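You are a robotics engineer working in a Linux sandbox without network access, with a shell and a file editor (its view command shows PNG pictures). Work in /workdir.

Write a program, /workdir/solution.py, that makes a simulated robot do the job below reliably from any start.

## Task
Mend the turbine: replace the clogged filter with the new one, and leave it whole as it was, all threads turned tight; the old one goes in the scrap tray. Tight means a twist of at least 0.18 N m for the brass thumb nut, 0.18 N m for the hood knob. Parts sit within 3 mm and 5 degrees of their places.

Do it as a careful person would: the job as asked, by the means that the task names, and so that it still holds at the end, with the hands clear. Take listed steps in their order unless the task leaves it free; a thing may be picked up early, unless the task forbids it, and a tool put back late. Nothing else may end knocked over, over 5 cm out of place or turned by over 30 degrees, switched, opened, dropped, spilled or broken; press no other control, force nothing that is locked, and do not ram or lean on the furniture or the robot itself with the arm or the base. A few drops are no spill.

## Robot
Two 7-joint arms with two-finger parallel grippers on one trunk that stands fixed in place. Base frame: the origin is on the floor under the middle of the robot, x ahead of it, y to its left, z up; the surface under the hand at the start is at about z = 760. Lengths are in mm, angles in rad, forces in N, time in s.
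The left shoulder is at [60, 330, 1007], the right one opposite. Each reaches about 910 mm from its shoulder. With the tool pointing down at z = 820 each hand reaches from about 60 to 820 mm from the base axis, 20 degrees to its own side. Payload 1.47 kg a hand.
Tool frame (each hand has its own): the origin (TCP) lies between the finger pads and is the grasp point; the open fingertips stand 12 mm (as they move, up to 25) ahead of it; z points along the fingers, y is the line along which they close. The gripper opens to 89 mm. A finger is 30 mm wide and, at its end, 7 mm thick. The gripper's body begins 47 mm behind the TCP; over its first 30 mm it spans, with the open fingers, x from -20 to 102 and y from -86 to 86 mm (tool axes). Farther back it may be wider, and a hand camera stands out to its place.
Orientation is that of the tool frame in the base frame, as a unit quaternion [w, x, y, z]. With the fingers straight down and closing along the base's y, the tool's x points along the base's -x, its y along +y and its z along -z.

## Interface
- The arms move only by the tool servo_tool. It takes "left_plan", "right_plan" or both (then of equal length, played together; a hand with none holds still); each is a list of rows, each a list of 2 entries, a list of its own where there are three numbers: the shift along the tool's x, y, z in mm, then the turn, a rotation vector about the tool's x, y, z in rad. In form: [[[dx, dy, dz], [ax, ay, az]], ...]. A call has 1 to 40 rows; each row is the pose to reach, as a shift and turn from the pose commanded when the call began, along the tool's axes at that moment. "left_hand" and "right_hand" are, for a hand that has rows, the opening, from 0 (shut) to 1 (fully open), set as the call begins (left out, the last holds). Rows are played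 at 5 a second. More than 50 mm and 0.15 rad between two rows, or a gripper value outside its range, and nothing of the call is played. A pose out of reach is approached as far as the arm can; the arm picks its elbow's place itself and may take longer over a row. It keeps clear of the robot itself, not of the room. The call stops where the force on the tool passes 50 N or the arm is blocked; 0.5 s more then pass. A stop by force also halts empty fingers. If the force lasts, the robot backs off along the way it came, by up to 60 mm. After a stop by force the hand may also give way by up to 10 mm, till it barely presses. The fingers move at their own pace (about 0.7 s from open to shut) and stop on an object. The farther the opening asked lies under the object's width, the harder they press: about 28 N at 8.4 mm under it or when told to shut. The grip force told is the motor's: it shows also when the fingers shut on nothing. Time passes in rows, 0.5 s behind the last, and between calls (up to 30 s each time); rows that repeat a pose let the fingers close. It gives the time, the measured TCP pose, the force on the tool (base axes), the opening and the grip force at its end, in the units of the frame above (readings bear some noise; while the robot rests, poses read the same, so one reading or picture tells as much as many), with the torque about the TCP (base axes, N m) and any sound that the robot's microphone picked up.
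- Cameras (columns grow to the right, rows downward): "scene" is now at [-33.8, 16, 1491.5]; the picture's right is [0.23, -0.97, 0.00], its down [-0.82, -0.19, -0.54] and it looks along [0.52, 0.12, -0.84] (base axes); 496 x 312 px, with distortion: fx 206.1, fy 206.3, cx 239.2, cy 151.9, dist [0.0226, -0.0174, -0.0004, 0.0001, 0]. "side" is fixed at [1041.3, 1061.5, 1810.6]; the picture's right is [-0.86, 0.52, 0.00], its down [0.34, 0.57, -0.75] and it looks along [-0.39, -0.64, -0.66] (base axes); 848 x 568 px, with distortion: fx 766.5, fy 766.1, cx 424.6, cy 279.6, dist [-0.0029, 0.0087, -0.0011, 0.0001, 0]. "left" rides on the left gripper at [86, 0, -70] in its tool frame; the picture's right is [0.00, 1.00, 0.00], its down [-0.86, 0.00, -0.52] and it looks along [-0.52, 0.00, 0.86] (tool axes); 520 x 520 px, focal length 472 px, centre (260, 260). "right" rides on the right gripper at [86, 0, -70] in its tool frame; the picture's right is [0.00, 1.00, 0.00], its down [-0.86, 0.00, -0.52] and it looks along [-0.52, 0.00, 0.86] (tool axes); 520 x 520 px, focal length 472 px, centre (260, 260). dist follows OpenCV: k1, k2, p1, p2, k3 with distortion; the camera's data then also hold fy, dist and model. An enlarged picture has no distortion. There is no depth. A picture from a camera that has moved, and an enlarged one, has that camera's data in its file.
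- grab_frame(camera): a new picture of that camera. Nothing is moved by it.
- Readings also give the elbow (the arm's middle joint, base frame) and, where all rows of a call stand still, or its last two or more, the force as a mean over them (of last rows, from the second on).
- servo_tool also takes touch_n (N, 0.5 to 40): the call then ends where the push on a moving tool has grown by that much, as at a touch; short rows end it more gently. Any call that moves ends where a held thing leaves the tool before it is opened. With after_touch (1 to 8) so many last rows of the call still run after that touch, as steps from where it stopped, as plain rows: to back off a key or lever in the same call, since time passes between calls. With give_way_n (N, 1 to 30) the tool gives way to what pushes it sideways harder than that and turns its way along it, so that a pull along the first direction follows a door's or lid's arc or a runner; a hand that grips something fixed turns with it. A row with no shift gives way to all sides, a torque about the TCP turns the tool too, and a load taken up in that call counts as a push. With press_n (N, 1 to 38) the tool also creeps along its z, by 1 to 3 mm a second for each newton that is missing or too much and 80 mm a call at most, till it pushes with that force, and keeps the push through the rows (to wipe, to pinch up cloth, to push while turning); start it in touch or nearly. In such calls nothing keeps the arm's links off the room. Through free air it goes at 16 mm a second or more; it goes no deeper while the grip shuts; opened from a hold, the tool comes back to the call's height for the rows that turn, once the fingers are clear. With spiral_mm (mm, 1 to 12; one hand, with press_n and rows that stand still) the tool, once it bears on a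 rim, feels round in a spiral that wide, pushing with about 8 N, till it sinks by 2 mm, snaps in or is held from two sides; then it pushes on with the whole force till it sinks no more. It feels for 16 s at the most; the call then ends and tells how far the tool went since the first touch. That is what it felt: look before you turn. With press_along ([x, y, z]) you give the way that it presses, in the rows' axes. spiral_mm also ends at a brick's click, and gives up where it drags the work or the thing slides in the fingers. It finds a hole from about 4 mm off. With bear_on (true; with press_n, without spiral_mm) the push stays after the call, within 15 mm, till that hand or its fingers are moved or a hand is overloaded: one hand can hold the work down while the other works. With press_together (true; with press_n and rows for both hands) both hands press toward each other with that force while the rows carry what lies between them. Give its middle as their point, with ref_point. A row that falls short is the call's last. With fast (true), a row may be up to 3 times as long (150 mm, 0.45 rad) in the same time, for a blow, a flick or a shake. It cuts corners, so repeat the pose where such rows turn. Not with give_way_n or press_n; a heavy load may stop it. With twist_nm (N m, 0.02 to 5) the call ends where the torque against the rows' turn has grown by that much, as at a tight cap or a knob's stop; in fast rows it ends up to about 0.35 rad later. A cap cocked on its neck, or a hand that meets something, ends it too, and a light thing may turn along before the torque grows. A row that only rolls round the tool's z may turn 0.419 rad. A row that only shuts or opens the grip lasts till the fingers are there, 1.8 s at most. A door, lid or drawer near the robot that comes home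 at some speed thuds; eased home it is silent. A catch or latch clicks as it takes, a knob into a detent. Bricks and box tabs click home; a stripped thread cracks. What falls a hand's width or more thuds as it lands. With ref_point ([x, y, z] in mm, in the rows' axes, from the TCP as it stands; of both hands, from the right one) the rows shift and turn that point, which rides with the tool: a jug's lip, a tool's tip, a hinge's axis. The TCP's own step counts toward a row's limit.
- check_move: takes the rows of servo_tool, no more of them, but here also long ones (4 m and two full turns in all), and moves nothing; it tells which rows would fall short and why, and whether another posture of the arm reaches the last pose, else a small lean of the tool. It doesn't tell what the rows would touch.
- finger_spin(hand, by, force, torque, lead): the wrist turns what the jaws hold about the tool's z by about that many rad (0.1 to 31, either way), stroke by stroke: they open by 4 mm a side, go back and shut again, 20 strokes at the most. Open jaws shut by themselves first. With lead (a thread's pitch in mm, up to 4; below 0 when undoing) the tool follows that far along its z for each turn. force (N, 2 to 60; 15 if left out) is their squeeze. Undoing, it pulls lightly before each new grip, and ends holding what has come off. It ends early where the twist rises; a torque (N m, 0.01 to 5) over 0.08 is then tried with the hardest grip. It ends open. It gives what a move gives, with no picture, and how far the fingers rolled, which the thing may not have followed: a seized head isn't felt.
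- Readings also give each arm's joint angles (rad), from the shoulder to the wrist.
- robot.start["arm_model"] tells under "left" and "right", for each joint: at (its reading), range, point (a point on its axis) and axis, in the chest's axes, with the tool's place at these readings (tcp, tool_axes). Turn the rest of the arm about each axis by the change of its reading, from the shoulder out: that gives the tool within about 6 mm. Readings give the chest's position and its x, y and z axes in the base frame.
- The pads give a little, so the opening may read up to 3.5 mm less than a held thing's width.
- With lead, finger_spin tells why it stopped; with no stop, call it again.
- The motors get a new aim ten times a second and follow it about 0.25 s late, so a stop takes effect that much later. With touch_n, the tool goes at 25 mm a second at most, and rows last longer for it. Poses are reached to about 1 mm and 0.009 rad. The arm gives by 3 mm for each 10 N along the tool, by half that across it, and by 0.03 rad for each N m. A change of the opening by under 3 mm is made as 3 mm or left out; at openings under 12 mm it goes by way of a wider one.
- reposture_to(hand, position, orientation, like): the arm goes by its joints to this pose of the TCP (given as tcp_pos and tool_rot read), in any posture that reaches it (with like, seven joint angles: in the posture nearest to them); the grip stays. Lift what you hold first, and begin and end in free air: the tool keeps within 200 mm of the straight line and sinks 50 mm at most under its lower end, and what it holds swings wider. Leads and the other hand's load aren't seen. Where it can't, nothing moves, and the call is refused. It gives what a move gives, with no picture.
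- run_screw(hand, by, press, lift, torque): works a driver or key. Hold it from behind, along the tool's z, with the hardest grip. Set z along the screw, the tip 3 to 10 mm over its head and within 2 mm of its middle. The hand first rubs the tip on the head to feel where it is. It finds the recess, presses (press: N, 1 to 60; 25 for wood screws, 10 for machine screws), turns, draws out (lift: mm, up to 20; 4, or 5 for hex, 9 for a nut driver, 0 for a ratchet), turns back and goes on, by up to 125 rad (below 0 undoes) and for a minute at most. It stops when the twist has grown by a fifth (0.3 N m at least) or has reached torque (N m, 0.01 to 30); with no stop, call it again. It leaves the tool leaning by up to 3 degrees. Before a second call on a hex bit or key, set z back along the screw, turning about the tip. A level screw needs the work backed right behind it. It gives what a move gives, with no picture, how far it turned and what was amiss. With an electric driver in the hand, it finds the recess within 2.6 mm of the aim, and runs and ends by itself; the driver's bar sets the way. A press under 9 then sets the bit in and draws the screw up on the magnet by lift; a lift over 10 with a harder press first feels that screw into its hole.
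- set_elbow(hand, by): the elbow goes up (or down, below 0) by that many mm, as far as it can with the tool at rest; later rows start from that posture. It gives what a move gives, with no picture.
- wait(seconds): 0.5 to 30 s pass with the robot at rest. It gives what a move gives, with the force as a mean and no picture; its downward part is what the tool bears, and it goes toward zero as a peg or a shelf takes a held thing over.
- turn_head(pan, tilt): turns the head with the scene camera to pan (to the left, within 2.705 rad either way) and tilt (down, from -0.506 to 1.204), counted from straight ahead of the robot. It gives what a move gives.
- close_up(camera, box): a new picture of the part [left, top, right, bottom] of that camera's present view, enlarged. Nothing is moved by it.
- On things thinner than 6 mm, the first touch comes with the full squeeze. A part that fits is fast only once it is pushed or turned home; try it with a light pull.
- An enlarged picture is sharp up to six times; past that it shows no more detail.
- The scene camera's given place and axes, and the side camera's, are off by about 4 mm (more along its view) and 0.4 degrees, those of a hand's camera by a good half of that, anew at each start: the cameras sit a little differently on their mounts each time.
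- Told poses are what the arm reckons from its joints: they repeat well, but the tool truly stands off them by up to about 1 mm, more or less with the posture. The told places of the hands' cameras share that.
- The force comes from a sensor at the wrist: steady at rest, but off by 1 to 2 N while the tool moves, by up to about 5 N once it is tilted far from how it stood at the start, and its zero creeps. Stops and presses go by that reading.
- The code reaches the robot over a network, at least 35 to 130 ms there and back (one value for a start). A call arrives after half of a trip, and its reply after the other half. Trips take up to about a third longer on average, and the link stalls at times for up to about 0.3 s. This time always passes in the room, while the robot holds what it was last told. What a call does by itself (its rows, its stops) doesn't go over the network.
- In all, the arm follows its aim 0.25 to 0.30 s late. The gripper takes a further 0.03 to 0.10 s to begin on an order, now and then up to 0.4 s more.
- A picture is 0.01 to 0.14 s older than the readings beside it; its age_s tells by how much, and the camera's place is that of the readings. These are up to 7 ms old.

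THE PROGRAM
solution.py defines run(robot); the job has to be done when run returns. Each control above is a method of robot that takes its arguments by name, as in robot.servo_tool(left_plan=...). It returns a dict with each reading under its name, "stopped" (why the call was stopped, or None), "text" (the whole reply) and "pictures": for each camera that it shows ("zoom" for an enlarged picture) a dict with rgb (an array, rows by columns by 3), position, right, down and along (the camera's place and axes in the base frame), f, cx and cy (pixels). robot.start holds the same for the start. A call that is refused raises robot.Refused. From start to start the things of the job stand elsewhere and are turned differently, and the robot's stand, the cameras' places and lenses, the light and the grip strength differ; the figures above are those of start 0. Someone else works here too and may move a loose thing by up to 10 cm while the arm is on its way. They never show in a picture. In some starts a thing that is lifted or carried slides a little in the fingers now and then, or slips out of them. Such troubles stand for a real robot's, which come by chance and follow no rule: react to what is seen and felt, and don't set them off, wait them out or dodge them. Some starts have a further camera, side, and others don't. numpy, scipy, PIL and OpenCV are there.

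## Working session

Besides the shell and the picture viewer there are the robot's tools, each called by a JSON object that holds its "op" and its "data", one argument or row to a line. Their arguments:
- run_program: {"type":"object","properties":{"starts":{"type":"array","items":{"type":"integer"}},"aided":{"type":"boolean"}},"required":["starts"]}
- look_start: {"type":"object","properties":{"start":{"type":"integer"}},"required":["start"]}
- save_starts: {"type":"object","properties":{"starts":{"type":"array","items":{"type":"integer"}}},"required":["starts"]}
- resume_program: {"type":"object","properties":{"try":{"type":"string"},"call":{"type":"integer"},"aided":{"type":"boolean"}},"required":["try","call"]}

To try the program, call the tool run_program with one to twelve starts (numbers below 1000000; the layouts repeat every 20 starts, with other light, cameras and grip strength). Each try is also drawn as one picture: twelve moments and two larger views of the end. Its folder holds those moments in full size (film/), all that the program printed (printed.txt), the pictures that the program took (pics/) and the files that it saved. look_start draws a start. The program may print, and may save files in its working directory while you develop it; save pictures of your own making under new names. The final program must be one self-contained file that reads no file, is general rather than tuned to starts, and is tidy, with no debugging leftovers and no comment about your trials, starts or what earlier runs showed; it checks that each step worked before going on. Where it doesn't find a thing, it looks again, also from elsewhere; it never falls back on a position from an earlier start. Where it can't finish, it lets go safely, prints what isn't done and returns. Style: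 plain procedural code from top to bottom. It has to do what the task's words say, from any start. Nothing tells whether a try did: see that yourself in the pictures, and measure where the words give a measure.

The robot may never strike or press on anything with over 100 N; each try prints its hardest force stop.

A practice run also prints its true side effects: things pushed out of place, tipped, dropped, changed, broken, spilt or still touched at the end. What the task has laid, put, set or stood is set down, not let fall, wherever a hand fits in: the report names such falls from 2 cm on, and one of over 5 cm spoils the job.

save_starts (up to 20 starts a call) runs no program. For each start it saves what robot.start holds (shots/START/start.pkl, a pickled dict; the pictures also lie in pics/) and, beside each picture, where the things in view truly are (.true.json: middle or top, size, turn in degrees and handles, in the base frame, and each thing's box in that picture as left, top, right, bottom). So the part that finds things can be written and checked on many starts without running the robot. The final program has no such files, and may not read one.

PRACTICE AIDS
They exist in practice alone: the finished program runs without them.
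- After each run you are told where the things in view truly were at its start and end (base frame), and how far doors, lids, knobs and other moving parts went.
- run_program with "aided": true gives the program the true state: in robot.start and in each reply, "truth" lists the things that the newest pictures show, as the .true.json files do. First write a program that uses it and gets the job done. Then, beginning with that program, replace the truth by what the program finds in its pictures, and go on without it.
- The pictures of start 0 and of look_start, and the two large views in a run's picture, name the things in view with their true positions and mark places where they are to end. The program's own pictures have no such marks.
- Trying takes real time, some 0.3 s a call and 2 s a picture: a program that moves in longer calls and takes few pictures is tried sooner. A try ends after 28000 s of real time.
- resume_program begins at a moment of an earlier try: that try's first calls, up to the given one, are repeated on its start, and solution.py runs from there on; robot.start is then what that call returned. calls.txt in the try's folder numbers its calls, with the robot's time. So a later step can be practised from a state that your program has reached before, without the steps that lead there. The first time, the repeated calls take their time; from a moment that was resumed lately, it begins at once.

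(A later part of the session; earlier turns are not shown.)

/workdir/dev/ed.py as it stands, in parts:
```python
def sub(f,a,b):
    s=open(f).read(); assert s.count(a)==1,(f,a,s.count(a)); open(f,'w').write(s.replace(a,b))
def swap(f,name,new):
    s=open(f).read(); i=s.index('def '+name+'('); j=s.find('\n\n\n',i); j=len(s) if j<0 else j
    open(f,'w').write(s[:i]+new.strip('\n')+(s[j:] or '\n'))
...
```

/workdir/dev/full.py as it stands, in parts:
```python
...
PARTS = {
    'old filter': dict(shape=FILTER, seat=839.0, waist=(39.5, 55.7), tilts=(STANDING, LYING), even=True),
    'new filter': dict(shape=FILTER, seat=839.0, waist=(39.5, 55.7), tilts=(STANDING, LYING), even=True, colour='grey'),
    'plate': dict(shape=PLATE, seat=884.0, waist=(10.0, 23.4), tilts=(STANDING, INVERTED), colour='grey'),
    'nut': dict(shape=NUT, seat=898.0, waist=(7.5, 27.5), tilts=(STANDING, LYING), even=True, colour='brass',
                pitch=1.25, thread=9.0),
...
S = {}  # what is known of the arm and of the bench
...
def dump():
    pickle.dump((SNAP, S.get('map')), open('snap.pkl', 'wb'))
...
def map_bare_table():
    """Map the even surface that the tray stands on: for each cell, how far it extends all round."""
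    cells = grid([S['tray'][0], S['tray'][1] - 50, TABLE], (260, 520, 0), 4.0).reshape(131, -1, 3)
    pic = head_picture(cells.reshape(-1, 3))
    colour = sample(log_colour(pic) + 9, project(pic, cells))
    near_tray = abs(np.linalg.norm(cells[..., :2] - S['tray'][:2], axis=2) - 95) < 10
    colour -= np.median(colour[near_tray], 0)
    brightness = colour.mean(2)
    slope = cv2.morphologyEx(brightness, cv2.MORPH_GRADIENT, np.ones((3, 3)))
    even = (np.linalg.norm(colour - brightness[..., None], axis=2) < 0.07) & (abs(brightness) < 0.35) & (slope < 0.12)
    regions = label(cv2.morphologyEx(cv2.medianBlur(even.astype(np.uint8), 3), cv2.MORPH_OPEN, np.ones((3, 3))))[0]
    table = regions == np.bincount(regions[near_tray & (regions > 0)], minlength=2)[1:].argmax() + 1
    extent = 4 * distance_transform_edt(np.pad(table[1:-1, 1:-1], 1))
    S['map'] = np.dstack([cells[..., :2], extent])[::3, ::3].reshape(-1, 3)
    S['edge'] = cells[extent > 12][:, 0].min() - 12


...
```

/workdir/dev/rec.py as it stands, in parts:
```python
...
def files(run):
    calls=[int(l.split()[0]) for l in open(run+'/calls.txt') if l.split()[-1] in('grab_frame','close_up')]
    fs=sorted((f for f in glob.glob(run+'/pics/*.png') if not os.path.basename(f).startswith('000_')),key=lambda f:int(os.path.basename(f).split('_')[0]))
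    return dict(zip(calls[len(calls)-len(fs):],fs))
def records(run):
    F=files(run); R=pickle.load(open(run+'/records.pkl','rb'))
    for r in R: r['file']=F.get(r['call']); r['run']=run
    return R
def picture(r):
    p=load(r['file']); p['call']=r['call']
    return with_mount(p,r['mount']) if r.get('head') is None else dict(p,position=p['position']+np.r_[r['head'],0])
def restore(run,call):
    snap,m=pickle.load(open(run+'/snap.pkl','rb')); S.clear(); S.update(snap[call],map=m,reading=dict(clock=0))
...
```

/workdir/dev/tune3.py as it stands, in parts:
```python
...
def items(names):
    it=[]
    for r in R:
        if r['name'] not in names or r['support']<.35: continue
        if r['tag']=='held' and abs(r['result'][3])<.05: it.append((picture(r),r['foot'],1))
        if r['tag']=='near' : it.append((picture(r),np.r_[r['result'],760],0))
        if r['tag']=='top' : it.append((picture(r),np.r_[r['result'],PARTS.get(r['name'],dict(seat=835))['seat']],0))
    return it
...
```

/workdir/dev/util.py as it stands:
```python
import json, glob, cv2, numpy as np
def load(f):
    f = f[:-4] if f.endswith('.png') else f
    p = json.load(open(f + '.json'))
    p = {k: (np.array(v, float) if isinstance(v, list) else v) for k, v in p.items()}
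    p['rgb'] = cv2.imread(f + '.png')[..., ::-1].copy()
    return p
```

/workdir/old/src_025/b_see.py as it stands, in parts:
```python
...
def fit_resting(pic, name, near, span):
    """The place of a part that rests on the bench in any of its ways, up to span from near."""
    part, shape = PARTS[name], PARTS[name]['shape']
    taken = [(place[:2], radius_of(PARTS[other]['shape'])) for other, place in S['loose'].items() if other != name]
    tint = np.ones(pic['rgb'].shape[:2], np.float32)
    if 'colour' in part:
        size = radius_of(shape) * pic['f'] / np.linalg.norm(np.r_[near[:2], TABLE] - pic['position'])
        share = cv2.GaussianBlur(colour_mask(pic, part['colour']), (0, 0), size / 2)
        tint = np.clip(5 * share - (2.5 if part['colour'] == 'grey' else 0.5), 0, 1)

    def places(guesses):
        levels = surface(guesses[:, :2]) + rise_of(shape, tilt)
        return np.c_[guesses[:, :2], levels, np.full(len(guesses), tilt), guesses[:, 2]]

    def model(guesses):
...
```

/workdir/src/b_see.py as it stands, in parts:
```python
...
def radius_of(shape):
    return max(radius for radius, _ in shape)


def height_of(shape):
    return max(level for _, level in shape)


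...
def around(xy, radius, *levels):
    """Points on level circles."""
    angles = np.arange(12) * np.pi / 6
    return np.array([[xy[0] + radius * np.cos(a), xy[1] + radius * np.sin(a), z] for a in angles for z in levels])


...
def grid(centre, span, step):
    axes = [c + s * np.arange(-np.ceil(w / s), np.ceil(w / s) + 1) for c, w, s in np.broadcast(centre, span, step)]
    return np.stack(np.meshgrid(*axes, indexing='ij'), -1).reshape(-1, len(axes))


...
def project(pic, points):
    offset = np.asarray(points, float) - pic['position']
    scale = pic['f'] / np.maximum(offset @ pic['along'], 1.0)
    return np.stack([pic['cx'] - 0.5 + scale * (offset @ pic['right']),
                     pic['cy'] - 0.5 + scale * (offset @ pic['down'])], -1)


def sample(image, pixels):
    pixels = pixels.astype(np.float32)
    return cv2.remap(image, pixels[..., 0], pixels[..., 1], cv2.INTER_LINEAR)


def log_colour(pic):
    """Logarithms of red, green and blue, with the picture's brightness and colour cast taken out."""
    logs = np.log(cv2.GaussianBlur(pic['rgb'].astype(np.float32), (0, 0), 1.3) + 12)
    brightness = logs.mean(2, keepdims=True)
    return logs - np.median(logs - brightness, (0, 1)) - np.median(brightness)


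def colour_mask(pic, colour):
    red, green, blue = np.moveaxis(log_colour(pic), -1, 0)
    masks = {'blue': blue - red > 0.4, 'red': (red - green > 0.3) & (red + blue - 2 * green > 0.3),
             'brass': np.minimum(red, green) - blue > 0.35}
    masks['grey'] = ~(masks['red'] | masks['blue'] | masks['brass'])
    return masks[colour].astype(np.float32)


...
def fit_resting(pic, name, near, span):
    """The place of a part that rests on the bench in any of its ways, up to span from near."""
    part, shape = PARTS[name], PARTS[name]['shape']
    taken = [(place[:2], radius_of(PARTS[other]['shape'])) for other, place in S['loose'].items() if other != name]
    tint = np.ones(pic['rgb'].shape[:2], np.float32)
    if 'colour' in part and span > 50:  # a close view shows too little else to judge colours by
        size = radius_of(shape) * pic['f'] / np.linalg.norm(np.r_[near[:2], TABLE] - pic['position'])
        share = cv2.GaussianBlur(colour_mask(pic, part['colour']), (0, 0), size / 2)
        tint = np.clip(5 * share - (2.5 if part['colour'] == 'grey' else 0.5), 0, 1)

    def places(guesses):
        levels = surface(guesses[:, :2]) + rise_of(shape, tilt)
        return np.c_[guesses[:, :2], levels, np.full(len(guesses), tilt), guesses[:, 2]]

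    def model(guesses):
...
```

```bash
cd /workdir; cat src/e_job.py; cat /tmp/m.py; cat dev/refit.py; cat dev/build.sh; cat dev/ed.py
```

```text
# ---------------------------------------------------------------- handling parts

def close_on(name):
    set_fingers(0.0)
    if abs(reading('width') - S['width']) > 2.5:
        raise Setback('the fingers did not close on the %s' % name)
    S['held'] = name


def let_go():
    """Open the fingers round the part and draw them off it."""
    S['held'] = None
    set_fingers(max(reading('width'), S['width']) + 14)
    feel_to(S['pose'][2] + 25, force=8.0, step=5.0)


def parking_spot(name):
    """A place on bare table, far from its edges and from other things, and within easy reach."""
    shape = PARTS[name]['shape']
    radius, may_tip = radius_of(shape), abs(S['grip'][1]) > 0.5
    spots, extent = S['map'][:, :2], S['map'][:, 2]
    cells = S['map'][(extent > radius + 12) & (surface(spots) == TABLE) & (stretch(spots) < EASY_REACH)]
    spots, gaps = cells[:, :2], np.full(len(cells), 60.0 + may_tip * height_of(shape) / 2)
    for other, place in S['loose'].items():
        gaps = np.minimum(gaps, np.linalg.norm(spots - place[:2], axis=1) - radius - radius_of(PARTS[other]['shape']))
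    merit = np.minimum(cells[:, 2], 85) + 1.5 * gaps - 0.08 * np.linalg.norm(spots - S['stud'], axis=1)
    merit -= 0.3 * np.maximum(stretch(spots) - 600, 0)
    for least_room in (15, 5):
        for best in np.argsort(-merit)[:400:2]:
            if gaps[best] > least_room and plan_release(np.r_[spots[best], TABLE])[1] > least_room:
                return np.r_[spots[best], TABLE]
    raise Setback('there is no free place for the %s' % name)


def set_down(spot):
    """Stand the held part on this spot, feeling for the surface."""
    name = S['held']
    pose = plan_release(spot)[0]
    carry(raised(pose, HOVER))
    gauge_held()
    pose = pose_for(spot, pose[3])
    move(np.r_[pose[:2], S['pose'][2], pose[3:]])
    feel_to(pose[2] - min(15, lowest(pose, BODY) - spot[2] - 3))
    if abs(S['pose'][2] - pose[2]) > 12:
        S['map'][np.linalg.norm(S['map'][:, :2] - spot[:2], axis=1) < 60, 2] = 0
        raise Setback('the %s did not come to stand' % name)
    note('set down', name, spot, 'dz', S['pose'][2] - pose[2], 'tilt', held_place(pose)[3]) #DEV
    S['loose'][name] = held_place(S['pose'])
    let_go()


def pick_up(name):
    """Take a part that rests on the bench."""
    search(name)
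    pose, room = plan_grip(name, S['loose'][name])
    note('grip pose', name, pose, S['grip'], 'room', room) #DEV
    if room < 1.5:
        raise Setback('there is no room for the fingers round the %s' % name)
    set_fingers(S['width'] + 14)
    travel(np.r_[pose[:2], S['pose'][2], pose[3:]])
    if feel_to(pose[2], force=4.0, step=3.0) and S['pose'][2] > pose[2] + 4:
        raise Setback('the fingers met something beside the %s' % name)
    close_on(name)
    del S['loose'][name]
    move(raised(S['pose'], HOVER), step=10.0)


def comes_up():
    """Pull lightly on the held part; True if it follows, else the pull is taken off again."""
    start, level = S['pose'], measured()[2]
    if move(raised(start, 10.0), step=1.0, settle=1, touch_n=5.0) and measured()[2] > level + 4:
        return True
    move(start)
    return False


def unscrew(name):
    """Break the held part loose, run it up its thread, and end holding it free."""
    pitch = PARTS[name]['pitch']
    S['held'] = None
    spin(-3, pitch, 0.45)
    for _ in range(10):
        ended = spin(-31, pitch, 0.08)
        if 'come off' in ended:
            close_on(name)
        elif ended:
            # Where it catches, it is eased back and then turned on under a light pull.
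            move(stud_pose(S['pose'][2]))
            close_on(name)
            move(turned(S['pose'], -1.1), twist_nm=0.15)
            move(raised(S['pose'], 1.5))
            move(turned(raised(S['pose'], 0.7), 2.6), twist_nm=0.45)
        if ended and comes_up():
            return
        S['held'] = None
    raise Setback('the %s does not come off its thread' % name)


def lift_off_stud(name):
    if feel_to(S['pose'][2] + STUD_TIP + 12 - held_foot(S['pose']), force=10.0, step=4.0):
        raise Setback('the %s does not lift off the stud' % name)
    S['stack'].remove(name)


def take_off(name, foot):
    """Take the top part off the stud, unscrewing it if it is on a thread."""
    part = PARTS[name]
    seated = np.r_[S['stud'], part['seat']]
    if np.linalg.norm(foot - seated) < 3.5:
        foot = seated
    level, S['width'] = part['waist']
    pose = leaning(foot + (level + PADS) * UP, heading(foot) - np.pi / 2 * ('pitch' in part))
    S['grip'] = ((PADS + level - height_of(part['shape']) / 2) * UP, 0.0)
    set_fingers(S['width'] + 14)
    move(raised(pose, max(20.0, STUD_TIP + 35 - pose[2])))
    if feel_to(pose[2], force=4.0, step=3.0) and S['pose'][2] > pose[2] + 3:
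        raise Setback('the fingers met something beside the %s' % name)
    close_on(name)
    if 'pitch' in part and (foot is seated or not comes_up()):
        unscrew(name)
    lift_off_stud(name)


def get_hold(name):
    """Take the part from the stud or from the bench, wherever it is."""
    if name in S['stack']:
        sight_stud()
        foot = sight_on_stud(name)
        if foot is not None:
            return take_off(name, foot)
        S['stack'].remove(name)
        S['loose'][name] = standing(PARTS[name]['shape'], np.r_[S['stud'], DECK])
    pick_up(name)


def put_on(name):
    """Lower the held part over the stud, down to its seat or to the start of its thread."""
    part = PARTS[name]
    bearing = heading(S['stud']) + 2.4 * ('pitch' in part)
    rest = np.r_[S['stud'], part['seat'] + part.get('thread', 0.0)]
    carry(raised(pose_for(rest, bearing), STUD_TIP + 16 - rest[2]))
    pic = hand_picture()
    case, support = fit_straight(pic, CASE_EDGES, [*S['stud'], S['case turn']], 30, 0.1)
    record('check', 'case', pic, case, support) #DEV
    if support < 0.22 or np.linalg.norm(case[:2] - S['stud']) > 5:
        raise Setback('the turbine is no longer where it stood')
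    if not gauge_held():
        raise Setback('the %s sits askew in the fingers' % name)
    pose = pose_for(rest, bearing)
    move(raised(pose, STUD_TIP + 5 - rest[2]), step=4.0, settle=1)
    S['stack'].append(name)
    for _ in range(3):
        touched = feel_to(pose[2] - 16)
        note('touch', name, touched, 'dz', S['pose'][2] - pose[2], (measured() - pose)[:2]) #DEV
        if not touched:
            raise Setback('the %s met no seat' % name)
        if S['pose'][2] < pose[2] + 2.0:
            return
        move(S['pose'], press_n=8.0, spiral_mm=3.0)
        move(raised(S['pose'], 1.5))
    raise Setback('the %s does not go down the stud' % name)


def screw_tight(name):
    """Start the held part on its thread, and turn it until the twist is reached."""
    part, bearing = PARTS[name], S['pose'][3]
    spot = np.r_[S['stud'], part['seat']]
    offset = S['pose'] - pose_for(spot, bearing)
    move(*[pose_for(spot, bearing - turn) + offset for turn in np.linspace(0.12, 4.8, 40)], press_n=4.0, twist_nm=0.25)
    if comes_up():
        if part.get('even') and offset[2] < part['thread'] / 2:  # it slid past the thread, so it is upside down
            S['grip'] = (S['grip'][0], np.pi)
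        raise Setback('the %s did not catch its thread' % name)
    S['held'] = None
    set_fingers(S['width'] + 12)
    hold = part['seat'] + part['waist'][0] + PADS
    move(stud_pose(hold + part['thread'] - part['pitch'], np.pi / 2))
    ended = ''
    for _ in range(5):
        ended = ended or spin(31, part['pitch'], TWIST)
    if 'torque asked' not in ended:
        raise Setback('the %s does not get tight' % name)
    note('tight', name, 'dz', S['pose'][2] - hold) #DEV


# ---------------------------------------------------------------- the job

def find(name):
    """Look the bench over, choose the hand, and sight the turbine with it."""
    for hand in SHOULDERS:
        park(hand)
    survey()
    left, right = (np.linalg.norm(S['stud'] - SHOULDERS[hand]) for hand in ('left', 'right'))
    use_hand('right' if right < max(635, left) else 'left')
    if not calibrate():
        raise Setback('the hand camera did not see the %s well enough' % name)


def remove(name):
    """Take the part off and park it; if it slipped on the way and came to stand on the table, it stays there."""
    if name in S['loose']:
        search(name)
        if S['loose'][name][3] == STANDING and surface(S['loose'][name][:2]) == TABLE:
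            return
    get_hold(name)
    set_down(parking_spot(name))


def hold_upright(name):
    """Take the part; one that lies askew in the fingers is first stood on the table and taken anew."""
    get_hold(name)
    for _ in range(5):
        if abs(S['grip'][1]) < 0.2:
            return
        set_down(parking_spot(name))
        pick_up(name)
    raise Setback('the %s does not come upright' % name)


def sight_tray():
    """Bring the held part over the tray, and renew the tray's place."""
    for go, height, turn in [(carry, 40, 0.0)] + [(travel, 110, turn) for turn in (0.0, 0.0, 2.1, -2.1, 0.0)]:
        go(raised(pose_for(np.r_[S['tray'][:2], TRAY_FLOOR], heading(S['tray']) + turn), height))
        pic = hand_picture()
        tray, support = fit_straight(pic, TRAY_EDGES, S['tray'], 120, 0.8)
        record('tray', 'tray', pic, tray, support) #DEV
        if support > 0.3:
            moved, S['tray'] = np.linalg.norm((tray - S['tray'])[:2]), tray
            if moved < 15:
                return
    raise Setback('the scrap tray was not seen')


def in_tray(name, pic):
    record('scrapped', name, pic, *fit_resting(pic, name, S['tray'], 25)) #DEV
    return fit_resting(pic, name, S['tray'], 25)[1] > 0.25


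def scrap(name):
    hold_upright(name)
    sight_tray()
    set_down(np.r_[S['tray'][:2], TRAY_FLOOR])
    if not in_tray(name, hand_picture()):
        raise Setback('the %s does not rest in the tray' % name)


def check(name):
    """See that the scrapped part is still in the tray; if not, put it back."""
    park(S['hand'])
    if not in_tray(name, head_picture(around(S['tray'], 90, TABLE, TABLE + 60))):
        scrap(name)


def install(name):
    if name not in S['stack'] and not S['sighted']:
        if not sight_stud():
            raise Setback('the tip of the stud was not seen')
    S['sighted'] = False
    hold_upright(name)
    put_on(name)
    if 'pitch' in PARTS[name]:
        screw_tight(name)
    let_go()
    S['sighted'] = sight_stud()
    foot = sight_on_stud(name)
    if foot is None or np.linalg.norm(foot - [*S['stud'], PARTS[name]['seat']]) > 3.5:
        raise Setback('the %s is not in its seat' % name)


def put_away(name):
    """Stand on the bench what is still held, unless it is fast on the stud, and take the open fingers clear."""
    if S['held'] and name in S['stack'] and comes_up():
        lift_off_stud(name)
    if S['held'] and name not in S['stack']:
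        set_down(parking_spot(name))
    else:
        let_go()


def put_down_here(name):
    """Lower what is still held until it meets something, and take the open fingers clear."""
    if S['held']:
        feel_to(S['pose'][2] + TABLE - 10 - held_foot(S['pose']))
        if name not in S['stack']:
            S['loose'][name] = held_place(S['pose'])
    let_go()


def worked(step, name):
    try:
        step(name)
    except (Setback, S['robot'].Refused) as trouble:
        print('Setback:', trouble)
        note('SETBACK', trouble) #DEV
        return False
    return True


def free_hand(name):
    for way in (put_away, put_away, put_down_here):
        if worked(way, name):
            break
    if name in S['loose'] and np.linalg.norm(S['loose'][name][:2] - S['stud']) < 15:  # it fell back on the stud
        del S['loose'][name]
        S['stack'].append(name)


def attempt(step, name):
    """Try a step up to six times, freeing the hand after each setback; True once it has worked."""
    for _ in range(6):
        if worked(step, name):
            return True
        free_hand(name)
    return False


STEPS = [(find, 'turbine'), (remove, 'knob'), (remove, 'hood'), (remove, 'nut'), (remove, 'plate'),
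         (scrap, 'old filter'), (install, 'new filter'), (install, 'plate'), (install, 'nut'), (install, 'hood'),
         (install, 'knob'), (check, 'old filter')]


def work(steps):
    for number, (step, name) in enumerate(steps):
        S['step'] = len(STEPS) - len(steps) + number #DEV
        if not attempt(step, name):
            print('Not done:', ', '.join('%s the %s' % (left.__name__, what) for left, what in steps[number:]))
            break
    else:
        print('Done.')
    attempt(park, S['hand'])


def run(robot):
    robot = Spy(robot) #DEV
    S.update(robot=robot, reading=robot.start, held=None, width=0.0, sighted=False, mount=np.zeros(6), loose={},
             stack=['old filter', 'plate', 'nut', 'hood', 'knob'])
    S['head shift'] = np.zeros(2)
    try: work(STEPS) #DEV
    finally: dump() #DEV
    return #DEV
    work(STEPS)
import sys; sys.path.insert(0,'/workdir/dev')
from rec import *
full.note=lambda *a: None
o=[]
for run in sorted(glob.glob('/workdir/runs/036*')+glob.glob('/workdir/runs/02[345]*')):
    F=files(run); c=sorted(F)[1]; p=load(F[c])
    case, blue = coloured_patch(p, 'blue', 820, 150, (500, 0), 400); tray, red = coloured_patch(p, 'red', 772, 100, (500, 0), 500)
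    o.append('%s %.2f %.2f %s'%(run[-2:],blue,red,(tray-case).astype(int)))
print('; '.join(o))
run='/workdir/runs/036_start78'
for call in (77,84):
    r=[r for r in records(run) if r['call']==call][0]; restore(run,call-1); p=picture(r)
    print(fit_resting(dict(p,rgb=p['rgb'][:370]),'hood',r['near'],135))
"""refit.py glob: repeat the recorded fits with the present code and compare"""
from rec import *
import time
full.note=lambda *a: None
full.record=lambda *a,**k: None
for run in sorted(glob.glob('/workdir/runs/'+sys.argv[1])):
    out={}
    for r in records(run):
        if r["call"]>420 or (len(sys.argv)>2 and r['tag'] not in sys.argv[2:]): continue
        restore(run,r['call']-1); p=picture(r); n=r['name']; t=time.time(); old=r['result']
        if 'edge' not in S: m=S['map']; S['edge']=m[m[:,2]>12][:,0].min()-12
        if r['tag']=='held':
            g,s=fit_held(p,r['pose'],n); ax=attitude(r['pose']); d=np.linalg.norm(r['pose'][:3]+ax@g[0]-r['foot']-r['axis']*height_of(PARTS[n]['shape'])/2)
        elif r['tag']=='far': x,s=fit_resting(dict(p,rgb=p['rgb'][:370]),n,r['near'],135); d=np.linalg.norm((x-old)[:4])
        elif r['tag']=='near': x,s=fit_resting(p,n,S["loose"][n],14); d=np.linalg.norm((x-old)[:4])
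        elif r['tag']=='case': x,s=fit_straight(p,CASE_EDGES,[*S['stud'],S['case turn']],120,.7); d=np.linalg.norm(x-old)
        elif r['tag']=='calib': x,s=fit_floating(p,KNOB,np.r_[S['stud'],934],6); d=np.linalg.norm(x-old)
        else: continue
        out.setdefault(r['tag'],[]).append((d,s-r['support'],time.time()-t))
        if d>1 or s<r['support']-.03: print('   ',r['call'],r['tag'],n,'d %.1f %.2f->%.2f'%(d,r['support'],s))
    print(run[-11:],{k:(np.max(v,0).round(2),np.min(v,0)[1].round(2)) for k,v in out.items()})
#!/bin/bash
cd /workdir; cat src/[a-e]_*.py > dev/full.py
if [ "$1" = final ]; then sed '/^#DEV-BEGIN/,/^#DEV-END/d; /#DEV$/d' dev/full.py > solution.py; else cp dev/full.py solution.py; fi
python3 -m py_compile solution.py && wc -l solution.py

def sub(f,a,b):
    s=open(f).read(); assert s.count(a)==1,(f,a,s.count(a)); open(f,'w').write(s.replace(a,b))
def swap(f,name,new):
    s=open(f).read(); i=s.index('def '+name+'('); j=s.find('\n\n\n',i); j=len(s) if j<0 else j
    open(f,'w').write(s[:i]+new.strip('\n')+(s[j:] or '\n'))
A,B,C,D,E=('/workdir/src/'+n for n in('a_head.py','b_see.py','c_arm.py','d_find.py','e_job.py'))
```

```bash
cd /workdir; cat dev/rec.py | head -60; cat > /tmp/v.py <<'E'
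import sys; sys.path.insert(0,'/workdir/dev')
from rec import *
ims=[]
for run,c in (('036_start70',None),('036_start67',134),('036_start78',77),('036_start78',107),('036_start78',81),('036_start78',88)):
    F=files('/workdir/runs/'+run); c=c or sorted(F)[1]; p=load(F[c]); im=p['rgb']
    ims.append(cv2.resize(im,(480,480)))
cv2.imwrite('/workdir/v1.png',np.vstack([np.hstack(ims[:3]),np.hstack(ims[3:])])[...,::-1])
E
python3 /tmp/v.py
```

```text
import sys, os, glob, pickle
sys.path.insert(0,'/workdir/dev')
cwd=os.getcwd(); os.chdir('/tmp')
from full import *
import full
os.chdir(cwd)
from util import load
def files(run):
    calls=[int(l.split()[0]) for l in open(run+'/calls.txt') if l.split()[-1] in('grab_frame','close_up')]
    fs=sorted((f for f in glob.glob(run+'/pics/*.png') if not os.path.basename(f).startswith('000_')),key=lambda f:int(os.path.basename(f).split('_')[0]))
    return dict(zip(calls[len(calls)-len(fs):],fs))
def records(run):
    F=files(run); R=pickle.load(open(run+'/records.pkl','rb'))
    for r in R: r['file']=F.get(r['call']); r['run']=run
    return R
def picture(r):
    p=load(r['file']); p['call']=r['call']
    return with_mount(p,r['mount']) if r.get('head') is None else dict(p,position=p['position']+np.r_[r['head'],0])
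def restore(run,call):
    snap,m=pickle.load(open(run+'/snap.pkl','rb')); S.clear(); S.update(snap[call],map=m,reading=dict(clock=0))
def place_outline(name,x,pic):
    sh=PARTS[name]['shape']; a=axis_of(x); return turned_outline(sh,(x[:3]-a*height_of(sh)/2)[None],a,pic['position'])
def outline_of(r,pic):
    n=r['name']; x=np.array(r['result'])
    if n in('case','tray'): return straight_outline(CASE_EDGES if n=='case' else TRAY_EDGES,x[None])
    shape=STUD_END if n=='tip' else PARTS[n]['shape']
    if r['tag']=='held': return turned_outline(shape,r['foot'][None],r['axis'],pic['position'])
    if len(x)==5: return place_outline(n,x,pic)
    return turned_outline(shape,x[None],UP,pic['position'])
def overlay(pic,outline,size=400,text=''):
    k=size/pic['rgb'].shape[0]
    im=cv2.resize(pic['rgb'],None,fx=k,fy=k,interpolation=cv2.INTER_AREA if k<1 else cv2.INTER_CUBIC)
    if outline is not None:
        for u,v in (project(pic,outline[0][0][outline[2][0]])+.5)*k-.5: cv2.circle(im,(int(u*16),int(v*16)),18,(0,255,0),-1,cv2.LINE_AA,4)
    cv2.putText(im,text,(3,14),0,.45,(255,0,255),1,cv2.LINE_AA)
    return im[...,::-1]
def sheet(ims,cols=5,out='/workdir/v1.png'):
    rows=[np.hstack(ims[k:k+cols]) for k in range(0,len(ims),cols)]; W=max(r.shape[1] for r in rows)
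    cv2.imwrite(out,np.vstack([np.pad(r,((0,0),(0,W-r.shape[1]),(0,0))) for r in rows]))
if __name__=='__main__':
    # rec.py size cols run:call,call ...
    ims=[]
    for a in sys.argv[3:]:
        run,cs=a.split(':'); run=glob.glob('/workdir/runs/'+run)[0]; F=files(run)
        R={r['call']:r for r in records(run)} if os.path.exists(run+'/records.pkl') else {}
        for c in map(int,cs.split(',')):
            if c in R:
                p=picture(R[c]); ims.append(overlay(p,outline_of(R[c],p),int(sys.argv[1]),'%s #%d %s %.2f'%(run.split('start')[1],c,R[c]['tag'],R[c]['support'])))
            else: ims.append(overlay(load(F[c]),None,int(sys.argv[1]),'%s #%d'%(run.split('start')[1],c)))
    sheet(ims,int(sys.argv[2]))
```

View /workdir/v1.png

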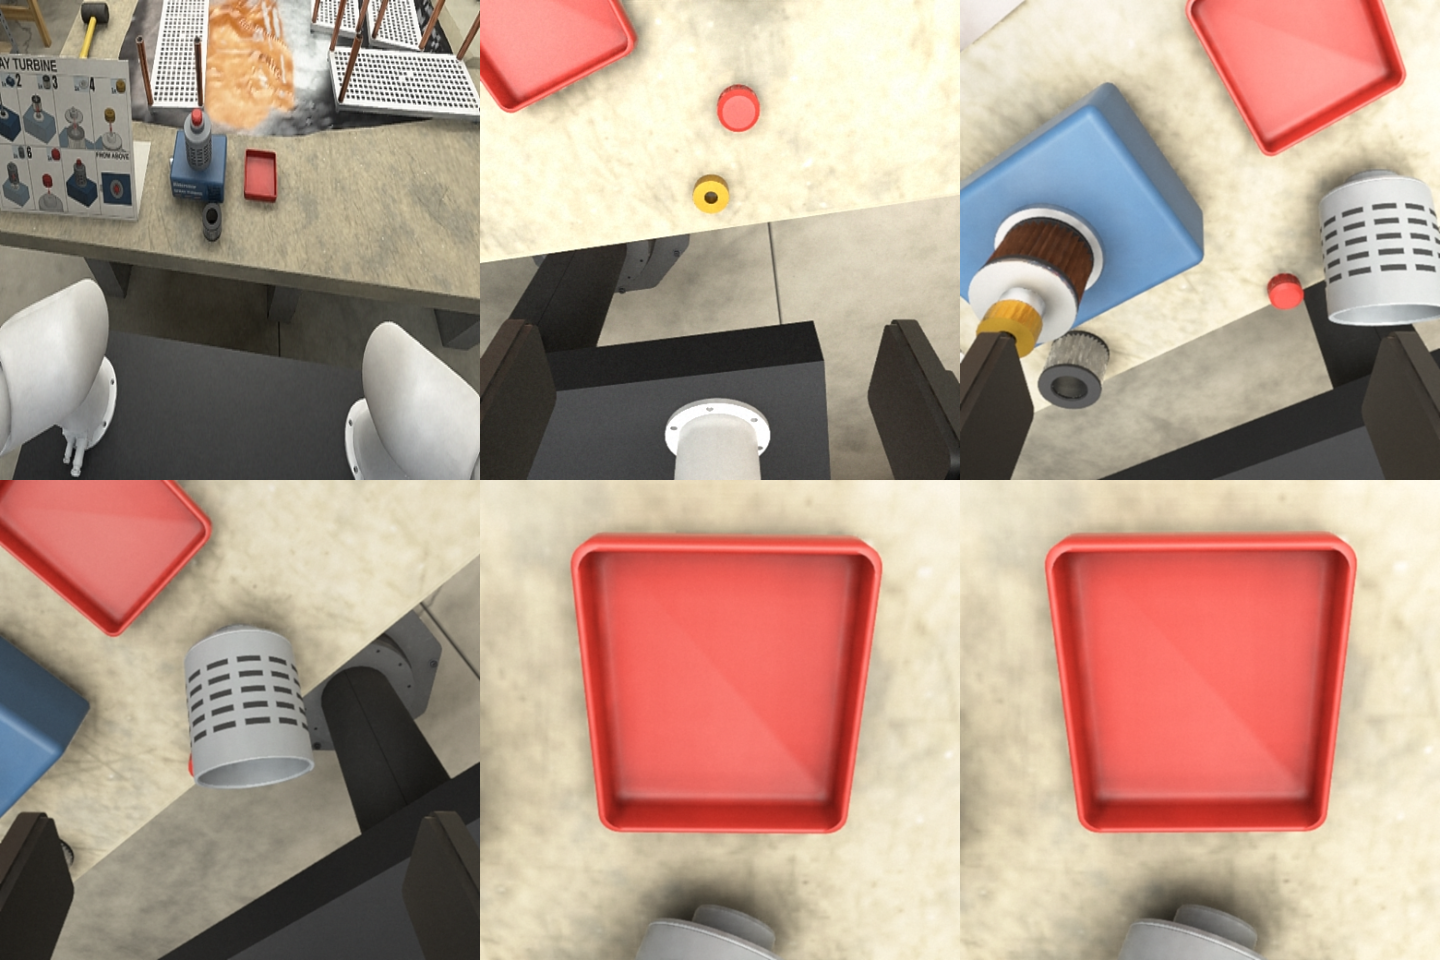

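```bash
cd /workdir; ls runs | sed 's/_start.*//' | uniq -c | tr '\n' ' '; ls shots | tr '\n' ' '; cat dev/util.py | head -30; python3 - <<'E'
import sys; sys.path.insert(0,'/workdir/dev')
from rec import *
R=records('/workdir/runs/036_start70')
r=[r for r in R if r['tag']=='far'][0]
for t in r['truth']: print({k:v for k,v in t.items()})
E
```

```text
      1 002       1 003       1 004       1 005       1 006       2 007       1 008       1 009       1 010       1 011       1 012      10 013      10 014       2 015       2 016       1 017       1 018       2 019       1 020       1 021       1 022      12 023       4 024       6 025       1 026       1 027       1 028       1 029       1 030       1 031       1 032       1 033       1 034       1 035      12 036 0 1 10 11 12 13 14 15 16 17 18 19 2 3 4 5 6 7 8 9 import json, glob, cv2, numpy as np
def load(f):
    f = f[:-4] if f.endswith('.png') else f
    p = json.load(open(f + '.json'))
    p = {k: (np.array(v, float) if isinstance(v, list) else v) for k, v in p.items()}
    p['rgb'] = cv2.imread(f + '.png')[..., ::-1].copy()
    return p
{'name': 'new filter', 'centre': [365.0, 70.0, 782.0], 'size': [56.0, 56.0, 45.0], 'yaw': -93.0, 'tilt': 0, 'foot_top_z': [760.0, 805.0]}
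{'name': 'filter plate', 'centre': [475.0, 120.0, 891.0], 'size': [56.0, 56.0, 14.0], 'yaw': -90.0, 'tilt': 0, 'foot_top_z': [884.0, 898.0]}
{'name': 'filter hood', 'centre': [532.0, -314.0, 809.0], 'size': [76.0, 76.0, 99.0], 'yaw': 76.0, 'tilt': 0, 'foot_top_z': [760.0, 859.0]}
{'name': 'brass thumb nut', 'centre': [363.0, -109.0, 766.0], 'size': [28.0, 27.0, 13.0], 'yaw': 18.0, 'tilt': 0, 'foot_top_z': [760.0, 773.0]}
{'name': 'hood knob', 'centre': [471.0, -218.0, 768.0], 'size': [30.0, 29.0, 17.0], 'yaw': 158.0, 'tilt': 0, 'foot_top_z': [760.0, 777.0]}
{'name': 'scrap tray', 'top': [490.0, -70.0, 764.0], 'size': [92.0, 102.0], 'yaw': -90.0}
{'name': 'scrap tray', 'centre': [490.0, -70.0, 772.0], 'size': [100.0, 110.0, 25.0], 'yaw': -90.0, 'tilt': 0, 'foot_top_z': [760.0, 785.0]}
{'name': 'spray turbine', 'centre': [475.0, 127.0, 851.0], 'size': [174.0, 120.0, 182.0], 'yaw': -90.0, 'tilt': 0, 'foot_top_z': [760.0, 942.0]}
{'name': 'rack pole', 'centre': [648.0, 142.0, 874.0], 'size': [22.0, 23.0, 188.0], 'yaw': 161.0, 'tilt': 0, 'foot_top_z': [780.0, 968.0]}
{'name': 'spray turbine leaflet', 'centre': [444.0, 508.0, 893.0], 'size': [420.0, 193.0, 265.0], 'yaw': -88.0, 'tilt': 0, 'foot_top_z': [760.0, 1025.0]}
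{'name': 'rack pole', 'centre': [704.0, -349.0, 874.0], 'size': [22.0, 23.0, 188.0], 'yaw': -27.0, 'tilt': 0, 'foot_top_z': [780.0, 968.0]}
```

```bash
cd /workdir; cat > /tmp/col.py <<'E'
import sys; sys.path.insert(0,'/workdir/dev')
from rec import *
import matplotlib; matplotlib.use('Agg'); import matplotlib.pyplot as plt
D=[]
def logs(p): return np.log(cv2.GaussianBlur(p['rgb'].astype(np.float32), (0, 0), 1.3) + 12)
def add(cam,name,p,L,pts,run):
    px=project(p,np.array(pts,float).reshape(1,-1,3))
    h,w=L.shape[:2]
    if (px<3).any() or (px[...,0]>w-3).any() or (px[...,1]>h*.7).any(): return
    D.append((cam,name,np.median(sample(L,px)[0],0),np.median(L,(0,1)),run))
for run in sorted(glob.glob('/workdir/runs/036*')+glob.glob('/workdir/runs/02[345]*')):
    F=files(run); R=records(run)
    for r in R:
        if r['tag'] in('far','near','scan') and r['support']>.5 and r['result'][3]==0:
            p=picture(r); L=logs(p); n=r['name']; sh=PARTS[n]['shape']; x=r['result']
            rad={'hood':12,'plate':20,'nut':10,'knob':6,'new filter':22,'old filter':22}[n]
            add(r['tag']=='scan',n,p,L,around(x,rad,x[2]+height_of(sh)/2-11*(n=='plate')),run)
            add(r['tag']=='scan','table',p,L,around(x,radius_of(sh)+15,760),run)
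        if r['tag']=='case' and r['support']>.5:
            p=picture(r); add(False,'case',p,logs(p),around(r['result'],50,835),run)
        if r['tag']=='tray' and r['support']>.5:
            p=picture(r); add(False,'tray',p,logs(p),around(r['result'],42,766),run)
    r=[r for r in R if r['tag']=='calib'][-1]; restore(run,r['call'])
    p=load(F[sorted(F)[1]]); L=logs(p)
    add(True,'case',p,L,around(S['stud'],50,835),run); add(True,'tray',p,L,around(S['tray'],30,766),run); add(True,'table',p,L,around(S['tray'],90,760),run)
col={'case':'b','tray':'r','knob':'m','nut':'y','table':'c','hood':'k','plate':'g','new filter':'gray','old filter':'brown'}
fig,ax=plt.subplots(2,2,figsize=(14,10))
for cam,n,v,m,run in D:
    for k,u in enumerate((v,v-m)):
        ax[int(cam),k].plot(u[0]-u[1],u[1]-u[2],'.',color=col[n])
for a in ax.ravel(): a.grid(); a.set_xlim(-.8,1.3); a.set_ylim(-.7,1.5)
plt.tight_layout(); plt.savefig('/workdir/v1.png',dpi=90)
E
python3 /tmp/col.py
```

```text
Traceback (most recent call last):
  File "/tmp/col.py", line 3, in <module>
    import matplotlib; matplotlib.use('Agg'); import matplotlib.pyplot as plt
    ^^^^^^^^^^^^^^^^^
ModuleNotFoundError: No module named 'matplotlib'
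```

View /workdir/v1.png

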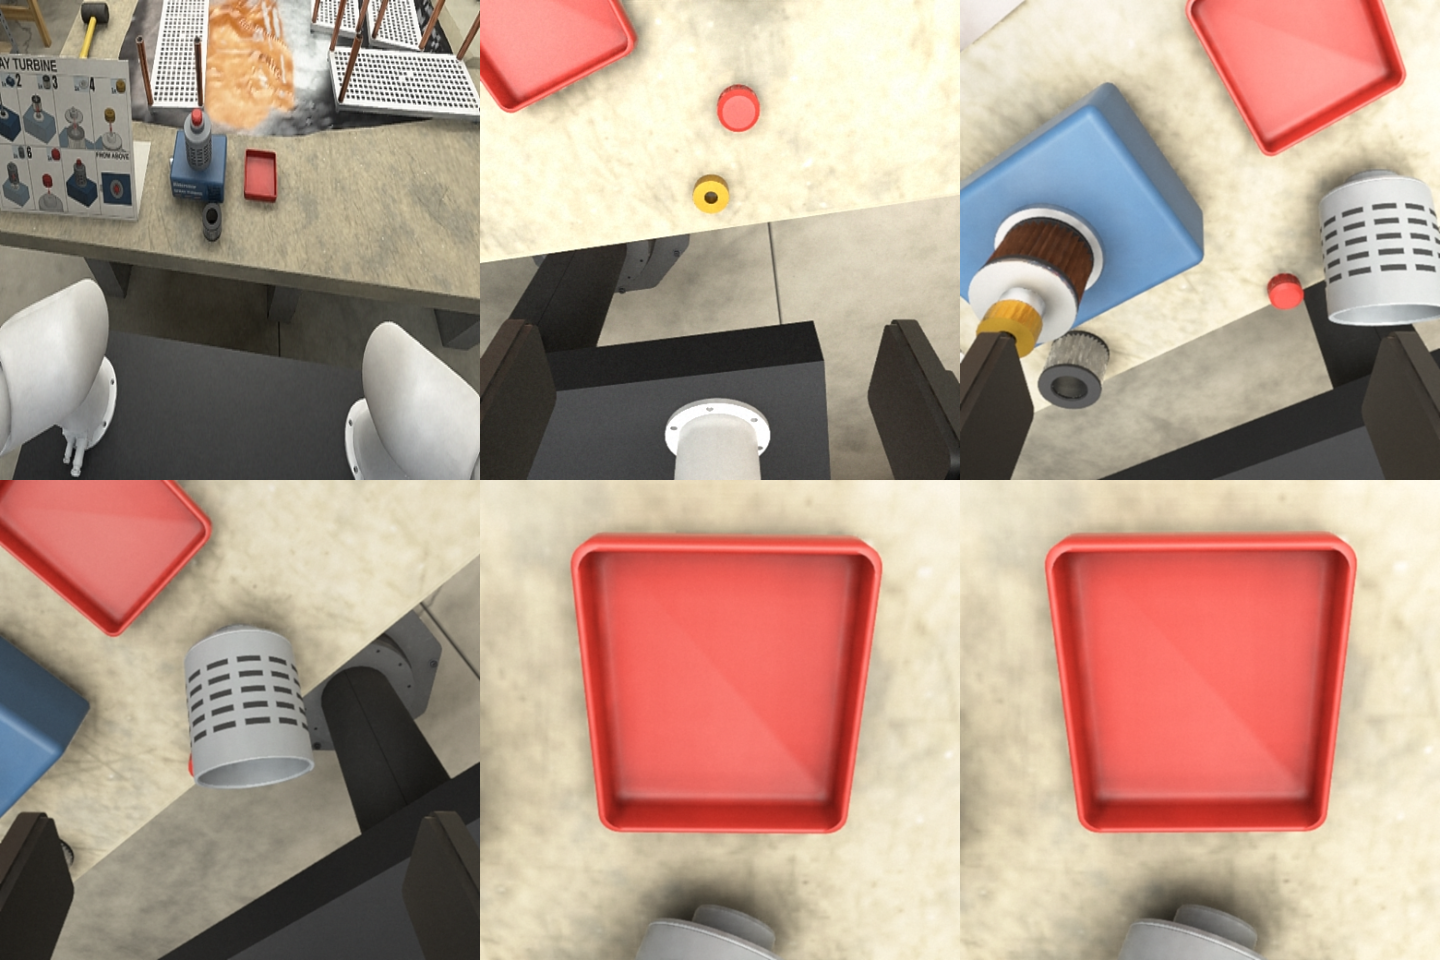

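```bash
cd /workdir; sed -i '/matplotlib/d; /^col=/,$d' /tmp/col.py; cat >> /tmp/col.py <<'E'
pickle.dump(D,open('/tmp/D.pkl','wb'))
for cam in (False,True):
  for n in sorted({d[1] for d in D}):
    v=np.array([d[2] for d in D if d[0]==cam and d[1]==n]); m=np.array([d[3] for d in D if d[0]==cam and d[1]==n])
    if not len(v): continue
    f=lambda u:'r-g %s g-b %s'%(np.percentile(u[:,0]-u[:,1],[0,5,50,95,100]).round(2),np.percentile(u[:,1]-u[:,2],[0,5,50,95,100]).round(2))
    print('head' if cam else 'hand','%-10s'%n,len(v),f(v),'|',f(v-m))
E
python3 /tmp/col.py
```

```text
Traceback (most recent call last):
  File "/tmp/col.py", line 22, in <module>
    r=[r for r in R if r['tag']=='calib'][-1]; restore(run,r['call'])
                                               ~~~~~~~^^^^^^^^^^^^^^^
  File "/workdir/dev/rec.py", line 20, in restore
    snap,m=pickle.load(open(run+'/snap.pkl','rb')); S.clear(); S.update(snap[call],map=m,reading=dict(clock=0))
                       ~~~~^^^^^^^^^^^^^^^^^^^^^^
FileNotFoundError: [Errno 2] No such file or directory: '/workdir/runs/023_start41/snap.pkl'
```

```bash
cd /workdir; python3 - <<'E'
s=open('/tmp/col.py').read()
s=s.replace("    r=[r for r in R if r['tag']=='calib'][-1]; restore(run,r['call'])\n","    S['stud']=R[-1]['stud']; S['tray']=S['stud']+[15,-190]\n")
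open('/tmp/col.py','w').write(s)
E
python3 /tmp/col.py
```

```text
Traceback (most recent call last):
  File "/tmp/col.py", line 13, in <module>
    if r['tag'] in('far','near','scan') and r['support']>.5 and r['result'][3]==0:
                                                                ~~~~~~~~~~~^^^
IndexError: index 3 is out of bounds for axis 0 with size 2
```

```bash
cd /workdir; sed -i "s/r\['support'\]>.5 and r\['result'\]\[3\]==0/r['support']>.5 and len(r['result'])==5 and r['result'][3]==0/" /tmp/col.py; python3 /tmp/col.py
```

```text
hand case       401 r-g [-0.25 -0.23 -0.16 -0.08  0.04] g-b [-0.27 -0.23 -0.16 -0.11 -0.09] | r-g [-0.36 -0.32 -0.24 -0.11 -0.06] g-b [-0.26 -0.21 -0.15 -0.1  -0.05]
hand hood       25 r-g [-0.06 -0.05 -0.02  0.04  0.05] g-b [-0.04 -0.03  0.    0.04  0.04] | r-g [-0.24 -0.14 -0.07 -0.05 -0.04] g-b [-0.15 -0.14 -0.12 -0.11 -0.09]
hand knob       35 r-g [0.3  0.44 0.71 0.9  0.96] g-b [-0.03  0.01  0.08  0.12  0.13] | r-g [0.3  0.31 0.64 0.81 0.84] g-b [-0.13 -0.12 -0.07  0.01  0.06]
hand new filter 24 r-g [-0.04 -0.03  0.02  0.07  0.08] g-b [-0.04 -0.03  0.01  0.05  0.05] | r-g [-0.06 -0.05  0.01  0.11  0.14] g-b [-0.14 -0.1  -0.03  0.03  0.09]
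hand nut        30 r-g [-0.    0.    0.07  0.23  0.23] g-b [0.34 0.42 0.73 0.93 0.95] | r-g [-0.08 -0.05  0.05  0.16  0.22] g-b [0.28 0.37 0.58 0.79 0.87]
hand old filter 3 r-g [0.   0.   0.01 0.05 0.06] g-b [0.01 0.01 0.01 0.06 0.06] | r-g [-0.16 -0.15 -0.1  -0.1  -0.09] g-b [-0.05 -0.05 -0.05 -0.01 -0.01]
hand plate      60 r-g [-0.04 -0.03  0.    0.04  0.09] g-b [-0.03 -0.02  0.01  0.06  0.09] | r-g [-0.19 -0.14 -0.06 -0.02  0.03] g-b [-0.18 -0.18 -0.13 -0.04  0.11]
hand table      156 r-g [-0.16 -0.    0.05  0.11  0.69] g-b [-0.21  0.06  0.13  0.19  0.21] | r-g [-0.24 -0.1  -0.    0.08  0.58] g-b [-0.09 -0.02  0.02  0.12  0.25]
hand tray       8 r-g [0.53 0.56 0.8  0.89 0.91] g-b [-0.01 -0.01  0.07  0.1   0.1 ] | r-g [0.15 0.16 0.3  0.53 0.56] g-b [-0.13 -0.1  -0.02  0.01  0.01]
head case       34 r-g [-0.29 -0.27 -0.2  -0.09 -0.05] g-b [-0.24 -0.23 -0.17 -0.07 -0.03] | r-g [-0.33 -0.33 -0.25 -0.19 -0.09] g-b [-0.34 -0.34 -0.29 -0.21 -0.13]
head table      34 r-g [0.02 0.04 0.07 0.12 0.13] g-b [0.08 0.1  0.15 0.2  0.24] | r-g [-0.02 -0.02  0.01  0.03  0.05] g-b [-0.02 -0.01  0.02  0.05  0.06]
head tray       34 r-g [0.6  0.66 0.82 0.9  0.93] g-b [-0.04  0.01  0.08  0.13  0.15] | r-g [0.56 0.62 0.77 0.84 0.84] g-b [-0.1  -0.09 -0.05 -0.02 -0.02]
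```

```bash
cd /workdir; python3 - <<'E'
import sys; sys.path.insert(0,'dev')
from ed import *
swap(B,'log_colour','''
def log_colour(pic):
    return np.log(cv2.GaussianBlur(pic['rgb'].astype(np.float32), (0, 0), 1.3) + 12)
''')
sub(B,"""    masks = {'blue': blue - red > 0.4, 'red': (red - green > 0.3) & (red + blue - 2 * green > 0.3),
             'brass': np.minimum(red, green) - blue > 0.35}""","""    masks = {'blue': blue - red > 0.18, 'red': (red - green > 0.25) & (red + blue - 2 * green > 0.18),
             'brass': np.minimum(red, green) - blue > 0.3}""")
sub(B,"    if 'colour' in part and span > 50:  # a close view shows too little else to judge colours by\n","    if 'colour' in part:\n")
sub(D,"log_colour(pic) + 9","log_colour(pic)")
E
dev/build.sh; python3 /tmp/m.py; python3 dev/refit.py '036*' far near
```

```text
1290 solution.py
41 0.73 1.00 [  25 -190]; 42 0.72 1.00 [  30 -190]; 43 0.58 1.00 [  20 -195]; 45 0.52 1.00 [  20 -190]; 46 0.72 1.00 [  25 -190]; 47 0.54 1.00 [  20 -190]; 48 0.57 1.00 [  25 -190]; 49 0.57 1.00 [  25 -190]; 50 0.59 1.00 [  25 -190]; 51 0.68 1.00 [  20 -190]; 52 0.65 1.00 [  25 -195]; 53 0.72 1.00 [  25 -190]; 41 0.73 1.00 [  25 -190]; 43 0.58 1.00 [  20 -195]; 46 0.72 1.00 [  25 -190]; 53 0.72 1.00 [  25 -190]; 40 0.53 1.00 [  30 -190]; 43 0.58 1.00 [  20 -195]; 44 0.65 1.00 [  20 -190]; 46 0.72 1.00 [  25 -190]; 55 0.60 1.00 [  20 -195]; 58 0.76 1.00 [  30 -185]; 60 0.51 1.00 [  25 -190]; 61 0.61 1.00 [  25 -190]; 63 0.60 1.00 [  25 -195]; 64 0.70 1.00 [  30 -195]; 65 0.74 1.00 [  25 -195]; 67 0.61 1.00 [  20 -190]; 68 0.57 1.00 [  25 -190]; 70 0.64 0.99 [  25 -185]; 71 0.72 1.00 [  30 -195]; 73 0.59 1.00 [  25 -190]; 75 0.80 1.00 [  35 -195]; 78 0.61 1.00 [  30 -190]
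(array([452.16, -61.02, 810.54,   2.47,  -0.6 ]), np.float64(0.45845674807697606))
(array([452.63, -60.32, 810.54,   2.47,  -0.6 ]), np.float64(0.4640316610981221))
036_start60 {'far': (array([0.54, 0.2 , 5.32]), np.float64(0.0)), 'near': (array([0.  , 0.  , 0.23]), np.float64(0.0))}
036_start61 {'far': (array([0.  , 0.  , 6.07]), np.float64(0.0)), 'near': (array([0.  , 0.  , 0.92]), np.float64(0.0))}
    346 near knob d 16.5 0.08->0.32
    351 near knob d 15.2 0.09->0.31
    368 near knob d 3.5 0.37->0.34
    377 near knob d 2.4 0.33->0.33
    394 near knob d 2.1 0.37->0.34
    401 near knob d 1.8 0.35->0.34
    418 near knob d 3.3 0.35->0.34
036_start63 {'far': (array([0.  , 0.  , 2.76]), np.float64(0.0)), 'near': (array([16.48,  0.24,  0.74]), np.float64(-0.03))}
036_start64 {'far': (array([0.  , 0.  , 0.41]), np.float64(0.0)), 'near': (array([0. , 0. , 0.2]), np.float64(0.0))}
036_start65 {'far': (array([0.  , 0.  , 0.47]), np.float64(0.0)), 'near': (array([0.03, 0.04, 0.2 ]), np.float64(0.0))}
    134 far nut d 134.0 0.80->0.00
036_start67 {'far': (array([133.98,   0.  ,   0.55]), np.float64(-0.8)), 'near': (array([0.  , 0.  , 0.76]), np.float64(0.0))}
036_start68 {'far': (array([0.  , 0.  , 5.97]), np.float64(0.0)), 'near': (array([0.  , 0.  , 0.82]), np.float64(0.0))}
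036_start70 {'far': (array([0.  , 0.  , 0.43]), np.float64(0.0)), 'near': (array([0.  , 0.  , 0.21]), np.float64(0.0))}
036_start71 {'far': (array([0.  , 0.  , 0.35]), np.float64(0.0)), 'near': (array([0.  , 0.02, 0.22]), np.float64(0.0))}
036_start73 {'far': (array([0.  , 0.  , 0.48]), np.float64(0.0)), 'near': (array([0.  , 0.  , 0.21]), np.float64(0.0))}
036_start75 {'far': (array([0.  , 0.  , 4.55]), np.float64(0.0)), 'near': (array([0.  , 0.  , 1.75]), np.float64(0.0))}
    77 far hood d 152.2 0.41->0.46
    79 near hood d 18.0 0.40->0.00
    84 far hood d 151.3 0.43->0.46
    86 near hood d 17.6 0.40->0.00
    96 far hood d 184.3 0.33->0.38
    107 far hood d 0.1 0.58->0.47
036_start78 {'far': (array([184.34,   0.05,   5.95]), np.float64(-0.11)), 'near': (array([18.05,  0.  ,  1.77]), np.float64(-0.4))}
```

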